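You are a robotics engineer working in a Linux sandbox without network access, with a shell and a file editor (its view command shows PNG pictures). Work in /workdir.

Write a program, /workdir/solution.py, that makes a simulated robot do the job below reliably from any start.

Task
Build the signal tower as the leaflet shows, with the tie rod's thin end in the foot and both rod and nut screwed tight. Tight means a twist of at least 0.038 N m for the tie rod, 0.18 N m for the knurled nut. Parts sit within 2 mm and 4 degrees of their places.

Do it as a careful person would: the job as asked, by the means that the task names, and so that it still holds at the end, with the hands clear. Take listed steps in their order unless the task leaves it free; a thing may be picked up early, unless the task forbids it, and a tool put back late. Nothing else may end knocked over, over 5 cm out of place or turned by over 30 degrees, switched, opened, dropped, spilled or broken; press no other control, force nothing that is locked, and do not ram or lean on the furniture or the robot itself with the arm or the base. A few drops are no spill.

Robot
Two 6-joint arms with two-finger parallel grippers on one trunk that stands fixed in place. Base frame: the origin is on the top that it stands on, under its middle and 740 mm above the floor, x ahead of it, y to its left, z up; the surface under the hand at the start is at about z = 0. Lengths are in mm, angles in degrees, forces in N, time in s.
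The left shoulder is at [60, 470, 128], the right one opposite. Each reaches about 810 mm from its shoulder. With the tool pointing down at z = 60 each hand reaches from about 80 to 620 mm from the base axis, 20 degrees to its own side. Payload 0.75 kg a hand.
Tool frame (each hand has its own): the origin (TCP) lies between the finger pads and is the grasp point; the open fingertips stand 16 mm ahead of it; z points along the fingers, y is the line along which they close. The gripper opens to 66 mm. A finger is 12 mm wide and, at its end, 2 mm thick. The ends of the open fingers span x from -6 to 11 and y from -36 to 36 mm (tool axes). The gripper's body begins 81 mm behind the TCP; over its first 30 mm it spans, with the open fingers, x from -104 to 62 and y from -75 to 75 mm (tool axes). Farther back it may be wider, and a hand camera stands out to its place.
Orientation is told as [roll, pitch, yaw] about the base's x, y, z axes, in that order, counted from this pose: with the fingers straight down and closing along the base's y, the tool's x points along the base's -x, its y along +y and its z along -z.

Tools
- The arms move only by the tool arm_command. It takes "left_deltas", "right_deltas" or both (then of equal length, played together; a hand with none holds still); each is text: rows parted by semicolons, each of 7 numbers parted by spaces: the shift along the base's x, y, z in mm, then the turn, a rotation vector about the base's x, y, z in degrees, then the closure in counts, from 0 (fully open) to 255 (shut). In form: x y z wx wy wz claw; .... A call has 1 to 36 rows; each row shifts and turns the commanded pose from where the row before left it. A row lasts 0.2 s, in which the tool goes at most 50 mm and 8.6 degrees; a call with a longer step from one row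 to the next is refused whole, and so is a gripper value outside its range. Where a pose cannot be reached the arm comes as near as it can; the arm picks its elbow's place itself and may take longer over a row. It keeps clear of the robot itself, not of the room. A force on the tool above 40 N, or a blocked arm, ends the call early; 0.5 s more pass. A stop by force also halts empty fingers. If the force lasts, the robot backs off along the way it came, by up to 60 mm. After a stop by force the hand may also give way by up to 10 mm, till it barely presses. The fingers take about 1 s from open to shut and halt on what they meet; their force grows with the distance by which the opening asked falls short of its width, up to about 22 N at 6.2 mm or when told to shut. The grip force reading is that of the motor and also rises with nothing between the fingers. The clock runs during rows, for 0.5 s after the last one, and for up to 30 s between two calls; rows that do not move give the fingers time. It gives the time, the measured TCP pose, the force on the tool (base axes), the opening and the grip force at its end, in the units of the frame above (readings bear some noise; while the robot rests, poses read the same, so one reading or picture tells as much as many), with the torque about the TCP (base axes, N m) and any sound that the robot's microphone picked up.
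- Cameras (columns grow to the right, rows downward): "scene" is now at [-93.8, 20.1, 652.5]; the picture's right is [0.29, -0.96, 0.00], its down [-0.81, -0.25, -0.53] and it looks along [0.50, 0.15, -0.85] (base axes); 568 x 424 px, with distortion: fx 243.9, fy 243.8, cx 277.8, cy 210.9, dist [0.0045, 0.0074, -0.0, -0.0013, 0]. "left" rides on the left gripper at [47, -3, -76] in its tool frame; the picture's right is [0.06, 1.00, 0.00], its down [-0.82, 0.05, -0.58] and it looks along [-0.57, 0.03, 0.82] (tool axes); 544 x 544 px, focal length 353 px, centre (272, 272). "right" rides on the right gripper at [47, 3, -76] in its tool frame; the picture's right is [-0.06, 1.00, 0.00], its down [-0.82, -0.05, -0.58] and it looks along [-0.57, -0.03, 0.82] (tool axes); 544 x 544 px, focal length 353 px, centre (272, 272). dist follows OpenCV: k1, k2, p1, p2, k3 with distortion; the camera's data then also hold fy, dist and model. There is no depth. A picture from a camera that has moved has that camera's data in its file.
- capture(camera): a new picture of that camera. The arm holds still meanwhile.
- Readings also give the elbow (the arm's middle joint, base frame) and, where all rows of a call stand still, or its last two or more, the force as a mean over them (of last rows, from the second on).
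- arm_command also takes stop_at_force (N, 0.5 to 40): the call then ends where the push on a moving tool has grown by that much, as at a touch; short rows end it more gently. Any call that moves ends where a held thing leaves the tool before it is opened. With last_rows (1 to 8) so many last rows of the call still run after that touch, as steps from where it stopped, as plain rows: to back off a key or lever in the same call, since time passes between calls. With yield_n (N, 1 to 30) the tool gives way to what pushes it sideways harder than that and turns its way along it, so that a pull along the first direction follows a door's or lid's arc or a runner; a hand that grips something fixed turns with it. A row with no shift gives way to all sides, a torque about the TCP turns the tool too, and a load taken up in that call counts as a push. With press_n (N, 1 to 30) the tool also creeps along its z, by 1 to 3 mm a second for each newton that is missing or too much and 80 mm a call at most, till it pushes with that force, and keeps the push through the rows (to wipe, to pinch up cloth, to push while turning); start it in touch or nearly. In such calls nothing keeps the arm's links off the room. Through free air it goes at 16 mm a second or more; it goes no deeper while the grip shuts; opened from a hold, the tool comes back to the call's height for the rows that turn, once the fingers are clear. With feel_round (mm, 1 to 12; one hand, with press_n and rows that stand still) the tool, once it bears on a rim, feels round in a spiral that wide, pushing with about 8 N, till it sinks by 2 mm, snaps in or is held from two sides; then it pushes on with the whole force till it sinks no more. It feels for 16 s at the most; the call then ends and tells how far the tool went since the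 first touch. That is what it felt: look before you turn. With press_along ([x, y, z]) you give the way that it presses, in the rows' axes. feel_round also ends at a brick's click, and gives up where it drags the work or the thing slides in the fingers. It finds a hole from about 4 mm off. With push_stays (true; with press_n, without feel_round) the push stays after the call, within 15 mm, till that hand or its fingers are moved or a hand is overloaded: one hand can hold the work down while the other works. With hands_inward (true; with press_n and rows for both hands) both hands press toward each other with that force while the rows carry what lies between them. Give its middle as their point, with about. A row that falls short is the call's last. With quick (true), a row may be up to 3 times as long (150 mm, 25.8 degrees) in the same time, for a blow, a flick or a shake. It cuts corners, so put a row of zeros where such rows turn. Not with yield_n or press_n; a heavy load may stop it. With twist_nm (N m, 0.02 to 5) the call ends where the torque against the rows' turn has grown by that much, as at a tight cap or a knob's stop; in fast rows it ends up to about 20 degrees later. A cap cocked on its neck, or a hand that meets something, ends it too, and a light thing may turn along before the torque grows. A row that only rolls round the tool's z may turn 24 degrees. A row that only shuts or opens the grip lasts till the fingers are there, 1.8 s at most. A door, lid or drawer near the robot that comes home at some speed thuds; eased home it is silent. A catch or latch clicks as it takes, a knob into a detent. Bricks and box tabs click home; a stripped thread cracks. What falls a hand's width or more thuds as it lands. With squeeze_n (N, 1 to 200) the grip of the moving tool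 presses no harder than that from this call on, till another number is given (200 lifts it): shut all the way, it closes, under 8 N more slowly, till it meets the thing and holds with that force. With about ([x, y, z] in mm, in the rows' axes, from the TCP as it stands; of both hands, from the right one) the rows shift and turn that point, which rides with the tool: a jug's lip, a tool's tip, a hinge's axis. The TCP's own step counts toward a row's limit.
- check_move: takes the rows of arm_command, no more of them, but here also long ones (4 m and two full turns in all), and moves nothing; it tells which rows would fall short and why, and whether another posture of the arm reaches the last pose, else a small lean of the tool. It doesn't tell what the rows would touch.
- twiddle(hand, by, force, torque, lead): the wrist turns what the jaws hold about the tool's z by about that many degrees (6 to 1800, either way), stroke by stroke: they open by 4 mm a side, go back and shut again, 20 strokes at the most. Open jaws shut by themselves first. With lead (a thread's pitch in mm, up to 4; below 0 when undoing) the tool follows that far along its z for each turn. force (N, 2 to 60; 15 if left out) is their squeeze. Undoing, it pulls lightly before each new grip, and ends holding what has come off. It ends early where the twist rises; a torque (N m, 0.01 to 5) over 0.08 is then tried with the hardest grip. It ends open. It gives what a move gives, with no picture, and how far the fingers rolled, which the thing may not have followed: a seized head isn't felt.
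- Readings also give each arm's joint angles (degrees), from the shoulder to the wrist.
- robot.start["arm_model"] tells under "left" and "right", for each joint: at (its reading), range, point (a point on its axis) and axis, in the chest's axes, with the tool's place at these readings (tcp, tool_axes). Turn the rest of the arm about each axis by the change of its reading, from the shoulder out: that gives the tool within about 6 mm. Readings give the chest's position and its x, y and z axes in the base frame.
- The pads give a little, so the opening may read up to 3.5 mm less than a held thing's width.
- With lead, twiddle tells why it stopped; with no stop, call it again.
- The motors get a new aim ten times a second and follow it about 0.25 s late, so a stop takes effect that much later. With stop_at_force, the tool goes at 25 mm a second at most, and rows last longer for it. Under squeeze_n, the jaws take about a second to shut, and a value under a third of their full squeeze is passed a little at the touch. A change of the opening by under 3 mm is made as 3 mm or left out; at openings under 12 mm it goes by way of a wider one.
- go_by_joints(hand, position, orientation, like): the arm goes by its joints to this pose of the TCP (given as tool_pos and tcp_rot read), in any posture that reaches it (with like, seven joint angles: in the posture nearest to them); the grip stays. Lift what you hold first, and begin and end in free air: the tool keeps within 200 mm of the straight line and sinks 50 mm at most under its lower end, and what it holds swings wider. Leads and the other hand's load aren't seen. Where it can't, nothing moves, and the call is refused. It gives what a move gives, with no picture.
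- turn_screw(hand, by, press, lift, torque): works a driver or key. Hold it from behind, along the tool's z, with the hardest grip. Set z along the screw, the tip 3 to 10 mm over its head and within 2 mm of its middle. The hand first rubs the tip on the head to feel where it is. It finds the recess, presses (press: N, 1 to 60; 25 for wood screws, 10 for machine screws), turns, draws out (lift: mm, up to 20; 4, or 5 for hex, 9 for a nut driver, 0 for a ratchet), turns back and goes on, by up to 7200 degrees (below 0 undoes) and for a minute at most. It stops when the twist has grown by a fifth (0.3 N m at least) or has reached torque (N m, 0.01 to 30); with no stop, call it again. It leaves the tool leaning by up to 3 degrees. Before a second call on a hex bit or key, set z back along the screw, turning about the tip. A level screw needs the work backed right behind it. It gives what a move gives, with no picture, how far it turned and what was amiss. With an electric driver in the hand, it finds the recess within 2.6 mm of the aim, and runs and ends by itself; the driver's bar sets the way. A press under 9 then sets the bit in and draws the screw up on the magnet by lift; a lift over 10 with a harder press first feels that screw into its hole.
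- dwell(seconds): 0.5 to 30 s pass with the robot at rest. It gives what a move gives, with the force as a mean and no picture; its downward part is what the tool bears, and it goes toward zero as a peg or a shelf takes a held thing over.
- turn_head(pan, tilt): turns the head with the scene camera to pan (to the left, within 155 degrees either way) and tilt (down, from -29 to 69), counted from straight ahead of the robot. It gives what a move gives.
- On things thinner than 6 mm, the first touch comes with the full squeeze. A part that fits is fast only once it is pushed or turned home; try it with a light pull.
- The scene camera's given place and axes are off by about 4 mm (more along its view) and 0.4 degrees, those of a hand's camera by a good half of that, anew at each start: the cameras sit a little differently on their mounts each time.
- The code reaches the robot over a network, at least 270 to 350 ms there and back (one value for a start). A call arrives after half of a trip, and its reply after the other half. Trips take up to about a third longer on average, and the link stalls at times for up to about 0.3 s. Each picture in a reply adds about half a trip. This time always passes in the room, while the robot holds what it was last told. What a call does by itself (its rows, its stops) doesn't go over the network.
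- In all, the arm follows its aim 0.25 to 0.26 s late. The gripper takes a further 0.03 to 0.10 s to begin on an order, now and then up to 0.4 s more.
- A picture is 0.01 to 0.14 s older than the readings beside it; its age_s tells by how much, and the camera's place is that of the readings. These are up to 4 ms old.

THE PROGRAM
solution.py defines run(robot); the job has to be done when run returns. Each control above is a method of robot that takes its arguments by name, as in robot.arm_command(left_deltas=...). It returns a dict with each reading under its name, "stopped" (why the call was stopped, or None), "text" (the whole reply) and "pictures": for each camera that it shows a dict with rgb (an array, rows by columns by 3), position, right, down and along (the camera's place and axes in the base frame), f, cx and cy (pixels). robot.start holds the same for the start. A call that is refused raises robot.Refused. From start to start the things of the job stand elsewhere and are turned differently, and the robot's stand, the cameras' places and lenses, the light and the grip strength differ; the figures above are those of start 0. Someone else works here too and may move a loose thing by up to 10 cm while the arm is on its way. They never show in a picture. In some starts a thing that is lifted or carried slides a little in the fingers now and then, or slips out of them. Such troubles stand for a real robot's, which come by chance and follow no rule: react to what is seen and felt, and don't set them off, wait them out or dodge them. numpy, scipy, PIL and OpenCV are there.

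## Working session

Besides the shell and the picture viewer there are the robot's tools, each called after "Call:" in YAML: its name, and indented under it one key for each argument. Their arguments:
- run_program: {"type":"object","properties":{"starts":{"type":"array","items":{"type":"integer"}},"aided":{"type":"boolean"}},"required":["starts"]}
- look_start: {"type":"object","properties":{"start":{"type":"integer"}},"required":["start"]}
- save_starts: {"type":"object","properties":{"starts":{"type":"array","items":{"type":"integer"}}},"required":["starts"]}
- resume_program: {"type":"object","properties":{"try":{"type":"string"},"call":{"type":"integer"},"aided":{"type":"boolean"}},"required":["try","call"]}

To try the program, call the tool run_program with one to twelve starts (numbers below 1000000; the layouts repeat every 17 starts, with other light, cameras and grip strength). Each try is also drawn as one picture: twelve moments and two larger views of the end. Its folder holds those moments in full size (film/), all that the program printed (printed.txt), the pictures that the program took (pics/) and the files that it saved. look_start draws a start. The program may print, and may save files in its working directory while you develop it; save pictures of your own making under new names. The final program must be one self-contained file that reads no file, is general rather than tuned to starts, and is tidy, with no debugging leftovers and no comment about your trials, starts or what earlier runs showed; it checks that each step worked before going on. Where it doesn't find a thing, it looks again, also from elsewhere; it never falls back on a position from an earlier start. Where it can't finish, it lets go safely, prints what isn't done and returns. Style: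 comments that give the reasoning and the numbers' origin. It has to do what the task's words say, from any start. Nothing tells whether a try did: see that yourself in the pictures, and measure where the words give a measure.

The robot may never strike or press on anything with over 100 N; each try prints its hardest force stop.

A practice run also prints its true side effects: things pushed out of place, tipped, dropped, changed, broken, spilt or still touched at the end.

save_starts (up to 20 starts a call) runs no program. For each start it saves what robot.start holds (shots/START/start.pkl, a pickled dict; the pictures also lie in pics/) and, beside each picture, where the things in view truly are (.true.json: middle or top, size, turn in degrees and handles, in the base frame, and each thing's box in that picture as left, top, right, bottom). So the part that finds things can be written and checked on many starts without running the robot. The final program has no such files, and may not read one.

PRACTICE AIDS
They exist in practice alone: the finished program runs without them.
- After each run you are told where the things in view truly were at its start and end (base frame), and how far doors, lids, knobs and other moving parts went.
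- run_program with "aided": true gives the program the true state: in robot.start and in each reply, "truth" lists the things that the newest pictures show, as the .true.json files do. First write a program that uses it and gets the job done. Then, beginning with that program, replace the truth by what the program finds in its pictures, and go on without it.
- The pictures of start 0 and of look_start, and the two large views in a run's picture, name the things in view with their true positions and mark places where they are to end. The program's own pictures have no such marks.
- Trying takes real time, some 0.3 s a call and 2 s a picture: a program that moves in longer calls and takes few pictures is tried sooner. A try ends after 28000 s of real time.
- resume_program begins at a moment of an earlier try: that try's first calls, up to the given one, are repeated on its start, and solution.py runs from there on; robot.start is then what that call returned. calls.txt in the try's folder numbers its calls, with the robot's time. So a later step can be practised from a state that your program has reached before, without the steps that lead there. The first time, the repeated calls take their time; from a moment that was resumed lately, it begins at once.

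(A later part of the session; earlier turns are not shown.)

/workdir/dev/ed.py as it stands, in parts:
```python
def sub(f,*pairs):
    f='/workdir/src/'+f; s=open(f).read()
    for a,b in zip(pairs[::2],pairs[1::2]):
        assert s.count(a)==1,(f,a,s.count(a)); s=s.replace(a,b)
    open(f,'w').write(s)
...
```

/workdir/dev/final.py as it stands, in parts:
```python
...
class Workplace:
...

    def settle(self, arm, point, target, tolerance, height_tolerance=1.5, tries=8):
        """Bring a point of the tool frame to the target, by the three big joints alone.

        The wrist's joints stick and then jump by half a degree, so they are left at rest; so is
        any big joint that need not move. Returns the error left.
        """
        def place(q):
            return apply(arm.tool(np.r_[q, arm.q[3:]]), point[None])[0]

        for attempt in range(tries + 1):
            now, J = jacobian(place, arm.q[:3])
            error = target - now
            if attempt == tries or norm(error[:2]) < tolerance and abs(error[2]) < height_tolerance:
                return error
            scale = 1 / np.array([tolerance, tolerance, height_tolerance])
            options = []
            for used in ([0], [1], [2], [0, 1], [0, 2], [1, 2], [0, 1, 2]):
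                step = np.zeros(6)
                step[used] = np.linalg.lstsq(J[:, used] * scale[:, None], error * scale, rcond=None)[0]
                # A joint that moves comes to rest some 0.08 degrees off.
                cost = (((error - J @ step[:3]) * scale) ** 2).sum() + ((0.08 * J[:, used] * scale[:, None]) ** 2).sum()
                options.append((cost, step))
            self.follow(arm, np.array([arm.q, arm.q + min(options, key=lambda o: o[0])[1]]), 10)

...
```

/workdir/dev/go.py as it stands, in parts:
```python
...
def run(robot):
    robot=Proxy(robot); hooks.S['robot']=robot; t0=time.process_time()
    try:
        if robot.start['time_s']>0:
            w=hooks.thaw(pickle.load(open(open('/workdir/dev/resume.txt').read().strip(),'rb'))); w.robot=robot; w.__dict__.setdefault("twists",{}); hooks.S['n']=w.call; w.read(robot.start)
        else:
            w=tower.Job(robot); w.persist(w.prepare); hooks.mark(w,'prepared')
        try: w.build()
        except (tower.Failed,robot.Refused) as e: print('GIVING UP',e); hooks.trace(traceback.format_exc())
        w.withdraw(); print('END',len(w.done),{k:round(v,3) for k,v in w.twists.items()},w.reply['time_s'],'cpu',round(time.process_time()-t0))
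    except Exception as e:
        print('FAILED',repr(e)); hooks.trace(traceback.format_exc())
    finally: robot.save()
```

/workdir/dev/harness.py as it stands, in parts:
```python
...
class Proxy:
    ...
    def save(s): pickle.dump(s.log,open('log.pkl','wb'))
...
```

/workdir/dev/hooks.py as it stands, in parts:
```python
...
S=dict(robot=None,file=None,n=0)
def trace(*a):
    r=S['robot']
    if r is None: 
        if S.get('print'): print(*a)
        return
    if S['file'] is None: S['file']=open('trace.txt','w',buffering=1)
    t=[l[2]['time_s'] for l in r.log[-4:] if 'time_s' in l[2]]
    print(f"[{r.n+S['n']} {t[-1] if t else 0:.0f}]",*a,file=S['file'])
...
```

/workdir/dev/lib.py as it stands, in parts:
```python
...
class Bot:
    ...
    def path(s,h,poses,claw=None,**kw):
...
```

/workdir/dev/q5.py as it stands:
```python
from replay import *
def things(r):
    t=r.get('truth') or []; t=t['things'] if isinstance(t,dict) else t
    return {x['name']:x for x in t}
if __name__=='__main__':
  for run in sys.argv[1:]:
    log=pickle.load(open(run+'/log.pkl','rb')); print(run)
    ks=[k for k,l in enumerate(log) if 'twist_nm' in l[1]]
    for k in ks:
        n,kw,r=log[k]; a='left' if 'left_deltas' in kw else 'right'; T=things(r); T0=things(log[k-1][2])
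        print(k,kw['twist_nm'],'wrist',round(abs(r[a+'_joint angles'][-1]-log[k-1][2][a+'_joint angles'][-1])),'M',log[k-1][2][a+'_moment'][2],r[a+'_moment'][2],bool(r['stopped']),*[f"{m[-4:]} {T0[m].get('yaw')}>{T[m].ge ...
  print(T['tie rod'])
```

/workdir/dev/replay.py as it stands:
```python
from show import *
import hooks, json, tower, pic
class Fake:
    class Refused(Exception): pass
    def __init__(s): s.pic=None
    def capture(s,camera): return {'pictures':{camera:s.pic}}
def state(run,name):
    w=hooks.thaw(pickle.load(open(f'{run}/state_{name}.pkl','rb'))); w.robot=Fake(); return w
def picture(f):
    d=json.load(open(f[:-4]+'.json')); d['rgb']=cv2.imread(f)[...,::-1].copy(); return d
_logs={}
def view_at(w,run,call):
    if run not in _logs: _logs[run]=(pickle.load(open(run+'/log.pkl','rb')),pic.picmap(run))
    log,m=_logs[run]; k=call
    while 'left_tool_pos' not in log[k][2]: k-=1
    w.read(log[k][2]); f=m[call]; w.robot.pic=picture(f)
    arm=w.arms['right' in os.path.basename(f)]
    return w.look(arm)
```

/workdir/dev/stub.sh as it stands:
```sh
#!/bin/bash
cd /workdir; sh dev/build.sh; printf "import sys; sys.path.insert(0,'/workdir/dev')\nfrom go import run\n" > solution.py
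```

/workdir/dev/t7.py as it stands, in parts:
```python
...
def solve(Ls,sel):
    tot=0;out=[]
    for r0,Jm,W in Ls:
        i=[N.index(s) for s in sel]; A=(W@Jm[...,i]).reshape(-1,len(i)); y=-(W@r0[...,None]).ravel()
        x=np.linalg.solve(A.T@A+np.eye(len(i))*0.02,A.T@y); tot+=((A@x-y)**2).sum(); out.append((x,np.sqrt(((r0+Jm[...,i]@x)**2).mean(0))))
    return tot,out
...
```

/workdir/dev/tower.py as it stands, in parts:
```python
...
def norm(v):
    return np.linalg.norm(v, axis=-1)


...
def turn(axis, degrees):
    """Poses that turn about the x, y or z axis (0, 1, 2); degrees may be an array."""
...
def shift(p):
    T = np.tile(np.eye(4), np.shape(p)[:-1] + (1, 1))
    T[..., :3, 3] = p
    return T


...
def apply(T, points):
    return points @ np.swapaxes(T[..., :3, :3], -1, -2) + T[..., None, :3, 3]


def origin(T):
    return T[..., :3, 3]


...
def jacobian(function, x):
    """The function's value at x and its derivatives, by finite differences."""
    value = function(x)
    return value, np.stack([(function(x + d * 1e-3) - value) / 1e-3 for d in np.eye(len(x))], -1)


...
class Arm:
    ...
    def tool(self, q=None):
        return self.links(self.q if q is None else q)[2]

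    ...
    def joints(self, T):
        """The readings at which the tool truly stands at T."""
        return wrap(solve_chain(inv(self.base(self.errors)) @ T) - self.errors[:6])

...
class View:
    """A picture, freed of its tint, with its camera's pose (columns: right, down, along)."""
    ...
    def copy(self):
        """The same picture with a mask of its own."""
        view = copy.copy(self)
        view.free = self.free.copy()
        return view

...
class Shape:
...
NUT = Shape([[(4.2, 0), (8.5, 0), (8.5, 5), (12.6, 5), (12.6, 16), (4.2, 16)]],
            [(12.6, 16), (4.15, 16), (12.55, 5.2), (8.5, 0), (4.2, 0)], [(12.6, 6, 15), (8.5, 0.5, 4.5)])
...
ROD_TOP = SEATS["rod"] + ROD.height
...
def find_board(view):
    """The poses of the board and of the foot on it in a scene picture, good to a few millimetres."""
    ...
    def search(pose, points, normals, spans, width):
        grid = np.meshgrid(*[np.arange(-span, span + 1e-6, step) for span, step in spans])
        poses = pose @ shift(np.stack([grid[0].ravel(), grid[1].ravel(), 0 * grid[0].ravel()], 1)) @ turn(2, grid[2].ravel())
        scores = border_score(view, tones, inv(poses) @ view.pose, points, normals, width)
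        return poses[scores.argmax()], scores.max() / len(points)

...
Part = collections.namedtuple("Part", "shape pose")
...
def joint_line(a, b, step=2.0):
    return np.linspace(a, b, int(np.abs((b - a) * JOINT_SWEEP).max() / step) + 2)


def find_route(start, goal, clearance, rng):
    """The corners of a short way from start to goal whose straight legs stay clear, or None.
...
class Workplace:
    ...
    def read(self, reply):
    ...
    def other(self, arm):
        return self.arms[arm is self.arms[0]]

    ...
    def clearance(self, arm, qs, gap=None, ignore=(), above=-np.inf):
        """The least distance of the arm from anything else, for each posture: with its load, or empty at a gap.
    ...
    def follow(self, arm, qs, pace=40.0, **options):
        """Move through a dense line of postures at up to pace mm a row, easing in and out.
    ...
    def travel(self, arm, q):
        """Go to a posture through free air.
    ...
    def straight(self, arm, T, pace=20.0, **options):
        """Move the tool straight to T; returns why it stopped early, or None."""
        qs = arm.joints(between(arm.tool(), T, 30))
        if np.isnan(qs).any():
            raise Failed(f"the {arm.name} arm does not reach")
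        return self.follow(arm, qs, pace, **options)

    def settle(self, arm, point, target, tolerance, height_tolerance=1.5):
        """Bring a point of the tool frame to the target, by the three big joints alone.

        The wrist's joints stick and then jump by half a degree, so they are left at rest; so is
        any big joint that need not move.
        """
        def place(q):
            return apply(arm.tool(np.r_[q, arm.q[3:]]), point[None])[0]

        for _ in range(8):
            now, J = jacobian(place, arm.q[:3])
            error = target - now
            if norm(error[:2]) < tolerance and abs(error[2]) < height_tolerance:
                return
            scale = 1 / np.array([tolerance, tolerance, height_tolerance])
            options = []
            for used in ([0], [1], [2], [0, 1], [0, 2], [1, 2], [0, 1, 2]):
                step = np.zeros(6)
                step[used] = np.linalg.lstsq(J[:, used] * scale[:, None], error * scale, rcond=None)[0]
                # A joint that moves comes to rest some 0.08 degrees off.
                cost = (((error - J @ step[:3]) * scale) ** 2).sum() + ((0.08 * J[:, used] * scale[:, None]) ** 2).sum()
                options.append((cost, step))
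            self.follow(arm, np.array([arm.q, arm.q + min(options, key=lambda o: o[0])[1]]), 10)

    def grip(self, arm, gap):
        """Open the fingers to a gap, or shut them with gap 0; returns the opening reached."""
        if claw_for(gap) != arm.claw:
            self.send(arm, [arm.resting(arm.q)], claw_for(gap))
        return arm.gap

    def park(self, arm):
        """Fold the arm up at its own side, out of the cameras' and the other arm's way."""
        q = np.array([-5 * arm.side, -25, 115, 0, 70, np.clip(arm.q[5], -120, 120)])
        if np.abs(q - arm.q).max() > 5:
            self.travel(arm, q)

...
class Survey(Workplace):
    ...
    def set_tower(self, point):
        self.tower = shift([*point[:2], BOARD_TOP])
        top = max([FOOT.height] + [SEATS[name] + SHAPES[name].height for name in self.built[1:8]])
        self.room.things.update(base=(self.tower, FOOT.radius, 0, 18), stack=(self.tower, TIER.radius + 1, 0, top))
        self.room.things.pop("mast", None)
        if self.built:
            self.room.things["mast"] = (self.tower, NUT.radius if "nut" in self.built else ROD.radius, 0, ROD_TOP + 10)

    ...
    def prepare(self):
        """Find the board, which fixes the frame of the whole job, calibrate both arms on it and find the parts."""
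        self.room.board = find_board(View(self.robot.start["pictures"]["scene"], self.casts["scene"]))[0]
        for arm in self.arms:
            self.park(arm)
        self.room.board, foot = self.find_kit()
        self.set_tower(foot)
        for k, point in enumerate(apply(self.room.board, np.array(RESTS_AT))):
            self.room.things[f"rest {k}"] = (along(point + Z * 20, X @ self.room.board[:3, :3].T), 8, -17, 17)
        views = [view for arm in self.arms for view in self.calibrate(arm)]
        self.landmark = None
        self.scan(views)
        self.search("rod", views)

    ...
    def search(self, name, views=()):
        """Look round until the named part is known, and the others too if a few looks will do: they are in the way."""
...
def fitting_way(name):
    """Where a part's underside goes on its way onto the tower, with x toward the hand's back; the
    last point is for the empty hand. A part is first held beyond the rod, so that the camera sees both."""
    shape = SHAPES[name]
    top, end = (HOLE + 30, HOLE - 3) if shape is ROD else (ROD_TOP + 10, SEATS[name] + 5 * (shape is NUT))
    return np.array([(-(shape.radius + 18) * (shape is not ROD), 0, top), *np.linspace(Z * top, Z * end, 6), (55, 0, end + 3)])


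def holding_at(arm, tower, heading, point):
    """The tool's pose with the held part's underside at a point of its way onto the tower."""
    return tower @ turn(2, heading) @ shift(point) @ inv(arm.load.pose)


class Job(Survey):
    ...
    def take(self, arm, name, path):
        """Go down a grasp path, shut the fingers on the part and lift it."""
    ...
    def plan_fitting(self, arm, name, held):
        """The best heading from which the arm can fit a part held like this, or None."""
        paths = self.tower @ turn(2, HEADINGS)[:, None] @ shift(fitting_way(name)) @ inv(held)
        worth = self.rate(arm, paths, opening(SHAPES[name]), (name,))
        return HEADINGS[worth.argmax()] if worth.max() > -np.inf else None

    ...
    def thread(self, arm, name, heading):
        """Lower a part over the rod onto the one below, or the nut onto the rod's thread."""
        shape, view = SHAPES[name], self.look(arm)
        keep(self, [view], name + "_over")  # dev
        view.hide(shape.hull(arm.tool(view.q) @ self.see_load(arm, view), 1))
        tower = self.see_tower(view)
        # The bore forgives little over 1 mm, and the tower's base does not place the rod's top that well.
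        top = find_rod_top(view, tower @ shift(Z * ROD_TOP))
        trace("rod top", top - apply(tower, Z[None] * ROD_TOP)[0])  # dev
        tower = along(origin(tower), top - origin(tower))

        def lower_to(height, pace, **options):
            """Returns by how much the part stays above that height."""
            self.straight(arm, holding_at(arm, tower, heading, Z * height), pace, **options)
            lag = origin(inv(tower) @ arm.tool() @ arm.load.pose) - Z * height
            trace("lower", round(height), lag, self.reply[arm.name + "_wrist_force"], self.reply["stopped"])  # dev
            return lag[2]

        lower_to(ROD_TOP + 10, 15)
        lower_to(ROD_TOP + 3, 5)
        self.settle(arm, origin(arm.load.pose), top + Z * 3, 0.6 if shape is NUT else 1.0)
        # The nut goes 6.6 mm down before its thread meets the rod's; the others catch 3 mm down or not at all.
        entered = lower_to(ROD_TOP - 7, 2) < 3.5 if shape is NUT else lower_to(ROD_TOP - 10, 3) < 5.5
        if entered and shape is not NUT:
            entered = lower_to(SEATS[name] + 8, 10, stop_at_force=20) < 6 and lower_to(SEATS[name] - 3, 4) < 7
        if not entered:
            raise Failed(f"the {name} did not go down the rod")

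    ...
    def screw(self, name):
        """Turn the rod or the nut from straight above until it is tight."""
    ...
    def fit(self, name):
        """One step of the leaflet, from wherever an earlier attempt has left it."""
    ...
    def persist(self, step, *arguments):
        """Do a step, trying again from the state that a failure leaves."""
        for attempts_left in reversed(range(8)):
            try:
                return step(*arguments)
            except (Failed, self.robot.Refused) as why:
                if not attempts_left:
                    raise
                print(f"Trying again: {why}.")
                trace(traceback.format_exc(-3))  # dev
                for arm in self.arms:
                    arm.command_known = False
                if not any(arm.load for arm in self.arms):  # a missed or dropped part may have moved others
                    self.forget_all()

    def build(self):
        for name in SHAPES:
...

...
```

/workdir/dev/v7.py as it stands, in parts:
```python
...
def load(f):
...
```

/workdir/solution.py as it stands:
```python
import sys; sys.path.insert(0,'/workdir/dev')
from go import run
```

```bash
cd /workdir; cat > dev/q9.py <<'EOF'
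from q5 import *
import glob,re
from scipy.spatial.transform import Rotation as R
rows=[]
for run in sorted(sum((glob.glob('runs/'+a+'*') for a in sys.argv[1:]),[])):
    try: log=pickle.load(open(run+'/log.pkl','rb'))
    except Exception: continue
    L=open(run+'/trace.txt').read().split('\n'); name=None
    for i,l in enumerate(L):
        m=re.match(r'\[(\d+) \d+\] take (\w+)',l)
        if m: name=m[2]
        m=re.match(r'\[(\d+) \d+\] held (\S+) ',l)
        if m: hs=float(m[2])
        m=re.match(r'\[(\d+) \d+\] lower (233|236) \[([^\]]*)\] \[([^\]]*)\]',l)
        if m:
            k=int(m[1]); lag=np.array(m[3].split(),float); n,kw,r=log[k]; s='left' if 'left_deltas' in kw else 'right'
            Rm=R.from_euler('xyz',r[s+'_tcp_rot'],degrees=True).as_matrix()@np.diag([-1,1,-1]); back=-Rm[:,2]; back[2]=0; back/=np.linalg.norm(back); side=np.cross([0,0,1],back)
            k0=int(re.match(r'\[(\d+)',L[i-1])[1]); move=np.array(r[s+'_tool_pos'])-log[k-1][2][s+'_tool_pos']
            T=things(r); p=[x for q,x in T.items() if name in q.split()]; rod=T.get('tie rod')
            d=np.array(p[0]['centre'])-rod['centre'] if p and rod else np.full(3,np.nan)
            ok=lag[2]<(3.5 if name=='nut' else 5.5)
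            rows.append((run[5:],name,s[0],ok,hs,lag@back,lag@side,lag[2],move@back,move@side,k-1-k0,d@back,d@side,p[0].get('tilt') if p else -1,np.degrees(np.arccos(-Rm[2,2]))))
for r in rows:
    if not r[3]: print(*[round(x,1) if isinstance(x,float) else x for x in r])
for grp in (['buzzer','white','blue','green','orange','red'],['cover'],['nut']):
  for s in 'lr':
    A=np.array([r[4:] for r in rows if r[1] in grp and r[3] and r[2]==s],float)
    print(grp[0],s,len(A),'of',sum(r[1] in grp and r[2]==s for r in rows),'mean',np.nanmean(A,0).round(2),'sd',np.nanstd(A,0).round(2))
EOF
python3 dev/q9.py 032 036 038 039 041
```

```text
032_start25 cover r False 0.8 0.7 -0.2 5.7 1.9 0.2 0 1.0 1.0 1 41.5
032_start29 white l False 0.8 -0.4 0.3 6.5 -1.0 -0.9 0 -0.7 0.7 1 45.4
032_start29 white l False 0.8 -1.9 0.9 7.0 -2.4 0.5 0 -2.1 0.8 1 45.9
032_start29 white l False 0.8 -2.2 0.2 7.5 -3.1 -0.4 0 -2.8 0.1 1 45.9
036_start39 buzzer r False 0.8 -0.8 -0.9 7.0 -1.2 -0.9 0 -1.2 -0.8 1 50.2
036_start39 green l False 0.7 -2.7 0.0 6.3 -1.6 1.1 1 -2.2 -0.0 2 50.5
038_start34 red l False 0.6 -2.1 0.2 6.3 -2.5 -0.2 0 -1.3 0.6 2 49.5
038_start38 nut r False 0.7 -0.1 -0.5 7.3 -0.5 -0.8 3 -1.4 -0.3 1 41.6
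038_start43 nut r False 0.6 -0.2 -0.9 6.5 0.5 -0.9 3 -0.4 -0.9 0 40.7
038_start47 nut r False 0.6 -0.1 -0.5 3.6 0.3 -0.6 4 -0.2 -1.0 1 40.9
039_start34 nut r False 0.8 -1.5 0.5 6.3 -1.2 0.7 1 -1.4 0.0 1 41.3
039_start43 nut r False 0.7 -0.7 -0.6 7.0 -0.8 -0.7 1 -1.3 -0.6 1 41.3
041_start311 buzzer r False 0.5 0.9 0.3 9.2 1.3 -0.1 1 0.0 0.0 5 46.1
041_start311 buzzer r False 0.6 0.5 -1.3 12.4 1.2 -1.3 0 3.8 -1.6 13 28.3
041_start311 buzzer r False 0.8 -1.0 -1.4 8.4 -1.0 -1.1 1 -1.2 -0.8 2 51.3
041_start55 blue r False 0.7 -1.6 1.5 6.7 -1.8 1.0 1 -0.8 0.5 1 51.0
041_start57 cover r False 0.8 -0.7 -1.0 7.3 -0.3 -1.8 2 0.0 -1.0 1 41.4
041_start727 white r False 0.8 -0.8 -1.2 7.7 0.0 -1.0 1 -1.2 -0.8 2 49.4
buzzer l 124 of 129 mean [ 0.7 -0.2  0.1  0.2 -0.3  0.1  0.9 -0.1  0.1  1.2 48.4] sd [0.1 0.5 0.7 1.3 0.7 0.8 1.2 0.6 0.7 0.9 2.2]
buzzer r 62 of 68 mean [ 0.8 -0.2 -0.3  0.3 -0.3 -0.1  1.1 -0.3 -0.1  1.2 47.4] sd [0.1 0.5 0.6 1.7 0.8 0.8 1.5 0.6 0.7 0.9 3.1]
cover l 7 of 7 mean [ 0.8 -0.2  0.3  0.6 -0.2  0.7  0.7 -0.   0.3  0.  39.2] sd [0.  0.5 0.5 1.4 0.6 0.9 1.  0.6 0.7 0.  1.9]
cover r 24 of 26 mean [ 0.8 -0.1 -0.2  1.2 -0.  -0.2  1.3  0.4 -0.3  0.2 39.3] sd [0.1 0.6 0.7 1.5 0.7 1.1 1.8 0.6 0.8 0.4 2. ]
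nut l 2 of 2 mean [ 0.7 -0.1  0.   2.2  0.1 -0.1  4.5  0.   0.   0.  39.5] sd [0.  0.1 0.2 0.  0.2 0.4 2.5 0.  0.  0.  0.1]
nut r 29 of 34 mean [ 0.7 -0.2  0.1  1.8 -0.2  0.2  2.3  0.1  0.   0.1 38.3] sd [0.1 0.5 0.3 0.5 0.6 0.7 2.7 0.4 0.2 0.3 4.2]
```

```bash
cd /workdir; cat > dev/e_desc.py <<'EOF'
import os
os.environ['OMP_NUM_THREADS']='1'; os.environ['OPENBLAS_NUM_THREADS']='1'
from harness import *
import hooks, tower as t, pickle
from tower import *
def run(robot):
    robot=Proxy(robot); hooks.S['robot']=robot
    w=t.Job(robot); w.room.board=find_board(View(robot.start["pictures"]["scene"], w.casts["scene"]))[0]
    for arm in w.arms: w.park(arm)
    rng=np.random.default_rng(1); out=[]; P=pickle.load(open('/workdir/dev/entry_q.pkl','rb')); p=np.array([15.,0,15])
    def pt(arm): return apply(arm.tool(),p[None])[0]
    def big(arm,target,pace):
        now,J=jacobian(lambda q: apply(arm.tool(np.r_[q,arm.q[3:]]),p[None])[0],arm.q[:3])
        w.follow(arm,np.linspace(arm.q,arm.q+np.r_[np.linalg.solve(J,target-now),0,0,0],10),pace)
    for arm in w.arms:
        w.park(w.other(arm)); qs=[q for s,q in P if s==arm.name]
        for i in rng.permutation(len(qs))[:4]:
            T=arm.tool(qs[i]); target=apply(T,p[None])[0]
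            w.travel(arm,arm.joints(shift([0,0,20])@T))
            for mode in rng.permutation(4):
                w.straight(arm,shift([*rng.normal(size=2),10])@T,15); w.straight(arm,T,5)
                n=robot.n; w.settle(arm,p,target,0.6); n=robot.n-n; e0=pt(arm)-target; q0=arm.q.copy()
                d=[6,6,3,3][mode]; errs=[]
                for k in range(1,6//d+1):
                    if mode in (0,2): w.straight(arm,shift([0,0,-d*k])@T,3 if mode==0 else 2)
                    else: big(arm,target-Z*d*k,3 if mode==1 else 2)
                    errs.append(pt(arm)-target+Z*d*k)
                out.append((arm.name,mode,n,e0,errs,arm.q-q0))
    pickle.dump(out,open('desc.pkl','wb')); robot.save()
EOF
python3 - <<'EOF'
import sys; sys.path.insert(0,'/workdir/dev')
import glob,re,pickle,numpy as np
P=[]
for run in glob.glob('/workdir/runs/041*')+glob.glob('/workdir/runs/039*'):
    log=pickle.load(open(run+'/log.pkl','rb'))
    for k in re.findall(r'\[(\d+) \d+\] lower 246',open(run+'/trace.txt').read()):
        n,kw,r=log[int(k)]; s='left' if 'left_deltas' in kw else 'right'; q=np.delete(r[s+'_joint angles'],2)*([-1,1,1,-1,1,-1] if s=='left' else 1); P.append((s,q))
pickle.dump(P,open('/workdir/dev/entry_q.pkl','wb')); print(len(P),P[0],P[1],P[2])
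EOF
printf "import sys; sys.path.insert(0,'/workdir/dev')\nfrom e_desc import run\n" > solution.py; grep "take white\|lower 246" runs/041_start311/trace.txt | head -3
```

```text
136 ('right', array([ 50.9,   4.4,  87.5,  41. ,  62.7, 111. ])) ('left', array([ -56. ,   11.6,   77.2,  -40.1,   56.9, -123.4])) ('left', array([ -55.9,   11.7,   77.4,  -39.7,   57.5, -123.6]))
[315 506] lower 246 [-1.8 -0.5 -0.5] [-0.6, -1.8, -0.7] None
[326 523] lower 246 [-0.5  0.2 -0.4] [4.4, 9.5, 4.2] None
[388 650] lower 246 [0.4 0.6 2.7] [3.6, 5.4, 1.5] None
```

Call:
run_program:
  starts: [311,29,39,34]
  aided: true

```text
start 311: the program ran to its end; ended at 366 s after 258 calls; force stops 0; side effects: none; picture: runs/042_start311/film.png
truly, at the start (base frame, mm): buzzer middle [211.0, -193.0, 26.0], turned 89.0 degrees; white lamp tier middle [321.0, 170.0, 26.0], turned 10.0 degrees; blue lamp tier middle [436.0, 40.0, 26.0], turned 96.0 degrees; green lamp tier middle [176.0, 347.0, 26.0], turned 62.0 degrees; orange lamp tier middle [253.0, 286.0, 26.0], turned -93.0 degrees; red lamp tier middle [176.0, -38.0, 26.0], turned -94.0 degrees; tower cover middle [164.0, 190.0, 17.0], turned 166.0 degrees; tie rod middle [416.0, -108.0, 25.0], turned 0.0 degrees; knurled nut middle [468.0, -202.0, 13.0], turned -95.0 degrees; tower foot middle [265.0, 70.0, 36.0], turned -90.0 degrees; tower kit board middle [310.0, 70.0, 13.0], turned -90.0 degrees; signal tower leaflet middle [575.0, 70.0, 133.0], turned -90.0 degrees
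truly, at the end (base frame, mm): buzzer middle [211.0, -193.0, 26.0], turned 89.0 degrees; white lamp tier middle [321.0, 170.0, 26.0], turned 10.0 degrees; blue lamp tier middle [436.0, 40.0, 26.0], turned 96.0 degrees; green lamp tier middle [176.0, 347.0, 26.0], turned 62.0 degrees; orange lamp tier middle [253.0, 286.0, 26.0], turned -93.0 degrees; red lamp tier middle [176.0, -38.0, 26.0], turned -94.0 degrees; tower cover middle [164.0, 190.0, 17.0], turned 166.0 degrees; tie rod middle [416.0, -108.0, 25.0], turned 0.0 degrees; knurled nut middle [468.0, -202.0, 13.0], turned -95.0 degrees; tower foot middle [265.0, 70.0, 36.0], turned -90.0 degrees; tower kit board middle [310.0, 70.0, 13.0], turned -90.0 degrees; signal tower leaflet middle [575.0, 70.0, 133.0], turned -90.0 degrees

start 29: the program ran to its end; ended at 348 s after 231 calls; force stops 0; side effects: none; picture: runs/042_start29/film.png
truly, at the start (base frame, mm): buzzer middle [106.0, -265.0, 26.0], turned 112.0 degrees; white lamp tier middle [335.0, 104.0, 26.0], turned 82.0 degrees; blue lamp tier middle [237.0, -105.0, 26.0], turned 59.0 degrees; green lamp tier middle [92.0, 240.0, 26.0], turned 12.0 degrees; orange lamp tier middle [222.0, 245.0, 26.0], turned 42.0 degrees; red lamp tier middle [80.0, 162.0, 26.0], turned -111.0 degrees; tower cover middle [154.0, -82.0, 19.0], turned -167.0 degrees; tie rod middle [316.0, -158.0, 25.0], turned 0.0 degrees; knurled nut middle [203.0, -226.0, 17.0], turned -54.0 degrees; tower kit board middle [210.0, 20.0, 13.0], turned -90.0 degrees; tower foot middle [165.0, 20.0, 36.0], turned -90.0 degrees; signal tower leaflet middle [483.0, 8.0, 133.0], turned -90.0 degrees
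truly, at the end (base frame, mm): buzzer middle [106.0, -265.0, 26.0], turned 112.0 degrees; white lamp tier middle [335.0, 104.0, 26.0], turned 82.0 degrees; blue lamp tier middle [237.0, -105.0, 26.0], turned 59.0 degrees; green lamp tier middle [92.0, 240.0, 26.0], turned 12.0 degrees; orange lamp tier middle [222.0, 245.0, 26.0], turned 42.0 degrees; red lamp tier middle [80.0, 162.0, 26.0], turned -111.0 degrees; tower cover middle [154.0, -82.0, 19.0], turned -167.0 degrees; tie rod middle [316.0, -158.0, 25.0], turned 0.0 degrees; knurled nut middle [203.0, -226.0, 17.0], turned -54.0 degrees; tower foot middle [165.0, 20.0, 36.0], turned -90.0 degrees; tower kit board middle [210.0, 20.0, 13.0], turned -90.0 degrees; signal tower leaflet middle [483.0, 8.0, 133.0], turned -90.0 degrees

start 39: the program ran to its end; ended at 332 s after 221 calls; force stops 0; side effects: none; picture: runs/042_start39/film.png
truly, at the start (base frame, mm): buzzer middle [211.0, -193.0, 26.0], turned 89.0 degrees; white lamp tier middle [321.0, 170.0, 26.0], turned 10.0 degrees; blue lamp tier middle [436.0, 40.0, 26.0], turned 96.0 degrees; green lamp tier middle [176.0, 347.0, 26.0], turned 62.0 degrees; orange lamp tier middle [253.0, 286.0, 26.0], turned -93.0 degrees; red lamp tier middle [176.0, -38.0, 26.0], turned -94.0 degrees; tower cover middle [164.0, 190.0, 17.0], turned 166.0 degrees; tie rod middle [416.0, -108.0, 25.0], turned 0.0 degrees; knurled nut middle [468.0, -202.0, 13.0], turned -95.0 degrees; tower foot middle [265.0, 70.0, 36.0], turned -90.0 degrees; tower kit board middle [310.0, 70.0, 13.0], turned -90.0 degrees; signal tower leaflet middle [575.0, 70.0, 133.0], turned -90.0 degrees
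truly, at the end (base frame, mm): buzzer middle [211.0, -193.0, 26.0], turned 89.0 degrees; white lamp tier middle [321.0, 170.0, 26.0], turned 10.0 degrees; blue lamp tier middle [436.0, 40.0, 26.0], turned 96.0 degrees; green lamp tier middle [176.0, 347.0, 26.0], turned 62.0 degrees; orange lamp tier middle [253.0, 286.0, 26.0], turned -93.0 degrees; red lamp tier middle [176.0, -38.0, 26.0], turned -94.0 degrees; tower cover middle [164.0, 190.0, 17.0], turned 166.0 degrees; tie rod middle [416.0, -108.0, 25.0], turned 0.0 degrees; knurled nut middle [468.0, -202.0, 13.0], turned -95.0 degrees; tower foot middle [265.0, 70.0, 36.0], turned -90.0 degrees; tower kit board middle [310.0, 70.0, 13.0], turned -90.0 degrees; signal tower leaflet middle [575.0, 70.0, 133.0], turned -90.0 degrees

start 34: the program ran to its end; ended at 353 s after 246 calls; force stops 0; side effects: none; picture: runs/042_start34/film.png
truly, at the start (base frame, mm): buzzer middle [192.0, -181.0, 26.0], turned 104.0 degrees; white lamp tier middle [387.0, 143.0, 26.0], turned 0.0 degrees; blue lamp tier middle [276.0, -146.0, 26.0], turned -109.0 degrees; green lamp tier middle [147.0, 282.0, 26.0], turned 152.0 degrees; orange lamp tier middle [321.0, 271.0, 26.0], turned -134.0 degrees; red lamp tier middle [124.0, 196.0, 26.0], turned 111.0 degrees; tower cover middle [158.0, -103.0, 19.0], turned -56.0 degrees; tie rod middle [366.0, -158.0, 25.0], turned 0.0 degrees; knurled nut middle [326.0, -223.0, 17.0], turned 97.0 degrees; tower foot middle [215.0, 20.0, 36.0], turned -90.0 degrees; tower kit board middle [260.0, 20.0, 13.0], turned -90.0 degrees; signal tower leaflet middle [527.0, 17.0, 133.0], turned -90.0 degrees
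truly, at the end (base frame, mm): buzzer middle [192.0, -181.0, 26.0], turned 104.0 degrees; white lamp tier middle [387.0, 143.0, 26.0], turned 0.0 degrees; blue lamp tier middle [276.0, -146.0, 26.0], turned -109.0 degrees; green lamp tier middle [147.0, 282.0, 26.0], turned 152.0 degrees; orange lamp tier middle [321.0, 271.0, 26.0], turned -134.0 degrees; red lamp tier middle [124.0, 196.0, 26.0], turned 111.0 degrees; tower cover middle [158.0, -103.0, 19.0], turned -56.0 degrees; tie rod middle [366.0, -158.0, 25.0], turned 0.0 degrees; knurled nut middle [326.0, -223.0, 17.0], turned 97.0 degrees; tower foot middle [215.0, 20.0, 36.0], turned -90.0 degrees; tower kit board middle [260.0, 20.0, 13.0], turned -90.0 degrees; signal tower leaflet middle [527.0, 17.0, 133.0], turned -90.0 degrees
```

```bash
cd /workdir; python3 - <<'EOF'
import glob,pickle,numpy as np
np.set_printoptions(precision=2,suppress=True,linewidth=200)
O=sum((pickle.load(open(f,'rb')) for f in glob.glob('runs/042*/desc.pkl')),[])
n=np.linalg.norm
print('settle calls',np.bincount([o[2] for o in O]),'resid',np.percentile([n(o[3][:2]) for o in O],[50,80,95,100]))
for mode,nm in enumerate(['straight6','big6','straight3x2','big3x2']):
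    A=[o for o in O if o[1]==mode]
    for k in range(len(A[0][4])):
        lat=np.array([n(o[4][k][:2]) for o in A]); z=np.array([o[4][k][2] for o in A])
        print(nm,k,len(A),'lat',np.percentile(lat,[50,80,95,100]),'>1:',(lat>1).mean().round(2),'z',z.mean().round(2),z.std().round(2),z.max().round(1),'wrist moved',np.abs([o[5][3:] for o in A]).mean(0), 'dq', np.abs([o[5][:3] for o in A]).mean(0))
EOF
```

```text
settle calls [18 27 18  9 22 11  5  3 15] resid [0.42 0.56 1.05 2.37]
straight6 0 32 lat [0.91 1.51 1.97 2.55] >1: 0.44 z 0.33 1.48 3.5 wrist moved [0.39 0.83 0.7 ] dq [0.11 0.14 1.07]
big6 0 32 lat [0.89 1.33 1.73 1.96] >1: 0.38 z -0.49 1.39 1.9 wrist moved [0.19 0.21 0.16] dq [0.12 0.33 0.54]
straight3x2 0 32 lat [0.89 1.13 1.72 1.92] >1: 0.41 z 0.09 1.07 2.7 wrist moved [0.27 0.79 0.64] dq [0.11 0.18 1.  ]
straight3x2 1 32 lat [0.82 1.34 1.98 2.8 ] >1: 0.44 z -0.03 1.16 1.9 wrist moved [0.27 0.79 0.64] dq [0.11 0.18 1.  ]
big3x2 0 32 lat [0.95 1.33 1.76 2.04] >1: 0.44 z -0.27 1.23 2.2 wrist moved [0.17 0.23 0.17] dq [0.11 0.34 0.58]
big3x2 1 32 lat [0.86 1.53 2.24 2.46] >1: 0.47 z -0.68 1.25 1.9 wrist moved [0.17 0.23 0.17] dq [0.11 0.34 0.58]
```

```bash
cd /workdir; cat > dev/q10.py <<'EOF'
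from q5 import *
import glob,re
for run in sorted(sum((glob.glob('runs/'+a+'*') for a in sys.argv[1:]),[])):
    try: log=pickle.load(open(run+'/log.pkl','rb')); L=open(run+'/trace.txt').read().split('\n')
    except Exception: continue
    name=None
    for i,l in enumerate(L):
        m=re.match(r'\[(\d+) \d+\] take (\w+)',l)
        if m: name=m[2]; k0=int(m[1])
        m=re.match(r'\[(\d+) \d+\]',l)
        if m: k=int(m[1])
        if 'Slipped:' in l:
            def tr(k):
                p=[x for q,x in things(log[k][2]).items() if name in q.split()]; return (p[0]['centre'],p[0].get('tilt')) if p else None
            n,kw,r=log[k]; s='left' if 'left_deltas' in kw else 'right'
            print(run[5:],name,'calls since take',k-k0,'from',tr(k0),'tcp',r[s+'_tool_pos'],'now',tr(k),tr(k+2),(r['stopped'] or '')[:70])
        m=re.match(r'\[(\d+) \d+\] (held|  rod) (\S+) (\S+ )?\[([^\]]*)\]',l)
        if m:
            v=np.array(m[5].split(),float)
            if norm(v[:3])>3 or norm(v[3:])>5: print(run[5:],name,'slid',m[3],v)
EOF
python3 dev/q10.py 02 03 041 2>&1 | cut -c1-230
```

```text
036_start45 white calls since take 1 from ([325.0, 188.0, 26.0], 0) tcp [317.6, 189.0, 91.4] now ([325.0, 174.0, 26.0], 0) ([325.0, 174.0, 26.0], 0) stopped in row 5 (left hand): the held thing left the tool; the comman
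039_start34 red slid 0.61 [ 3.5 -0.2  0.1 -0.2 -1.6 -0. ]
041_start311 buzzer slid 0.61 [-8.6 -0.5 -0.1 -1.8 17.6 -0.5]
041_start311 buzzer slid 0.87 [  6.9  -0.    0.7  -0.1 -15.1   0.1]
041_start311 green slid 0.48 [ 3.  -0.7  0.1 -1.4  6.3  0.1]
041_start57 red calls since take 1 from ([201.0, 144.0, 26.0], 0) tcp [207.5, 135.0, 105.5] now ([197.0, 139.0, 26.0], 0) ([197.0, 139.0, 26.0], 0) stopped in row 5 (left hand): the held thing left the tool; the comman
041_start727 green calls since take 1 from ([214.0, 351.0, 26.0], 0) tcp [217.2, 354.3, 99.2] now ([156.0, 372.0, 30.0], 113) ([145.0, 295.0, 17.0], 0) stopped in row 5 (left hand): the held thing left the tool; the comman
```

```bash
cd /workdir; python3 - <<'EOF'
import sys; sys.path.insert(0,'dev')
from ed import *
sub('60_survey.py','''calibrate both arms on it and find the parts."""
''','''calibrate both arms on it and find the parts."""
        self.landmark = None
''')
sub('70_job.py','reversed(range(8))','reversed(range(12))',
'''        self.settle(arm, origin(arm.load.pose), top + Z * 3, 0.6 if shape is NUT else 1.0)
        # The nut goes 6.6 mm down before its thread meets the rod's; the others catch 3 mm down or not at all.
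        entered = lower_to(ROD_TOP - 7, 2) < 3.5 if shape is NUT else lower_to(ROD_TOP - 10, 3) < 5.5
''','''        # A part that is off catches on the rod: the nut at once, the others 3 mm down, at the end of their funnel.
        # Aim it just above that, then work it down past it; the nut meets the rod's thread 6.6 mm down.
        catch = 0 if shape is NUT else -3
        self.settle(arm, origin(arm.load.pose), top + Z * (catch + 3), 0.6)
        self.settle(arm, origin(arm.load.pose), top + Z * (catch - 3), 1.2, tries=4)
        entered = lower_to(ROD_TOP + catch - 7, 3) < 4.5
''')
sub('50_robot.py','height_tolerance=1.5):','height_tolerance=1.5, tries=8):','''        for _ in range(8):
            now, J''','''        for _ in range(tries):
            now, J''','''            if norm(error[:2]) < tolerance and''','''            trace("   settle", error)  # dev
            if norm(error[:2]) < tolerance and''')
EOF
cat > dev/faults.py <<'EOF'
import os,re,json,numpy as np, tower as t
from tower import *
from hooks import trace
class Stop(Exception): pass
def install():
    try: plan=json.load(open('/workdir/dev/faults.json')).get(re.search(r'start(\d+)',os.getcwd())[1],[])
    except Exception: plan=[]
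    rng=np.random.default_rng(int(re.search(r'start(\d+)',os.getcwd())[1]))
    def due(when,name):
        for f in plan:
            if f[:2]==[when,name]: plan.remove(f); trace('#### FAULT',f); return f[2:] or [None]
    def drop(w,arm):
        load=arm.load; arm.load=None; w.grip(arm,min(66,2*load.shape.radius+20)); w.read(w.robot.dwell(seconds=1)); arm.load=load; w.grip(arm,0); print('fault: did not drop')
    J=t.Job; take,fit,insert,thread,planf,screw=J.take,J.fit,J.insert_rod,J.thread,J.plan_fitting,J.screw
    def take2(w,arm,name,path):
        take(w,arm,name,path)
        if f:=due('lift',name):
            a=rng.uniform(0,6.28); w.straight(arm,shift(np.array([np.cos(a),np.sin(a),0])*(f[0] or 0))@arm.tool()); drop(w,arm)
        if f:=due('carry',name):
            h=w.plan_fitting(arm,name,arm.load.pose); q=arm.joints(holding_at(arm,w.tower,h,fitting_way(name)[0]))
            route=find_route(arm.q,q,lambda qs:w.clearance(arm,qs,above=45),w.rng); qs=np.vstack([joint_line(a,b,1.0) for a,b in zip([arm.q]+route,route)])
            w.travel(arm,qs[int(len(qs)*f[0])]); drop(w,arm)
        if f:=due('swing',name):
            arm.load=Part(arm.load.shape,shift([f[1],0,f[2]])@turn(1,f[0])@arm.load.pose)
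        if f:=due('tower',name):
            a=rng.uniform(0,6.28); w.set_tower(origin(w.tower)+np.array([np.cos(a),np.sin(a),0])*f[0])
    def insert2(w,arm,heading):
        if due('over','rod'): drop(w,arm)
        insert(w,arm,heading)
    def thread2(w,arm,name,heading):
        if due('over',name): drop(w,arm)
        if f:=due('top',name):
            w.straight(arm,holding_at(arm,w.tower,heading,np.array([f[0],0,ROD_TOP+5]))); drop(w,arm)
        thread(w,arm,name,heading)
    def screw2(w,name):
        if f:=due('screw',name):
            a=rng.uniform(0,6.28); w.set_tower(origin(w.tower)+np.array([np.cos(a),np.sin(a),0])*f[0])
        if due('stop_screw',name): raise Stop
        screw(w,name)
    def fit2(w,name):
        fit(w,name)
        if due('stop',name): raise Stop
    J.take,J.fit,J.insert_rod,J.thread,J.screw=take2,fit2,insert2,thread2,screw2
EOF
python3 - <<'EOF'
s=open('/workdir/dev/go.py').read()
s=s.replace("import hooks, tower\n","import hooks, tower, faults\nfaults.install()\n").replace("        try: w.build()\n","        try: w.build()\n        except faults.Stop: print('STOP',w.built,w.reply['time_s']); return\n").replace("round(v,3)","round(float(v),3)")
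open('/workdir/dev/go.py','w').write(s)
import json
S=['stop_screw','rod']
json.dump({'60':[['lift','rod',0],S],'61':[['lift','rod',30],S],'62':[['lift','rod',50],S],'64':[['carry','rod',0.3],S],'66':[['carry','rod',0.6],S],'67':[['over','rod'],S],
 '68':[['swing','rod',12,4,0],S],'69':[['tower','rod',80],S]},open('/workdir/dev/faults.json','w'))
EOF
sh dev/stub.sh; cat dev/go.py | head -8
```

```text
import os
os.environ['OMP_NUM_THREADS']='1'; os.environ['OPENBLAS_NUM_THREADS']='1'
from harness import *
import hooks, tower, faults
faults.install()
def run(robot):
    robot=Proxy(robot); hooks.S['robot']=robot; t0=time.process_time()
    try:
```

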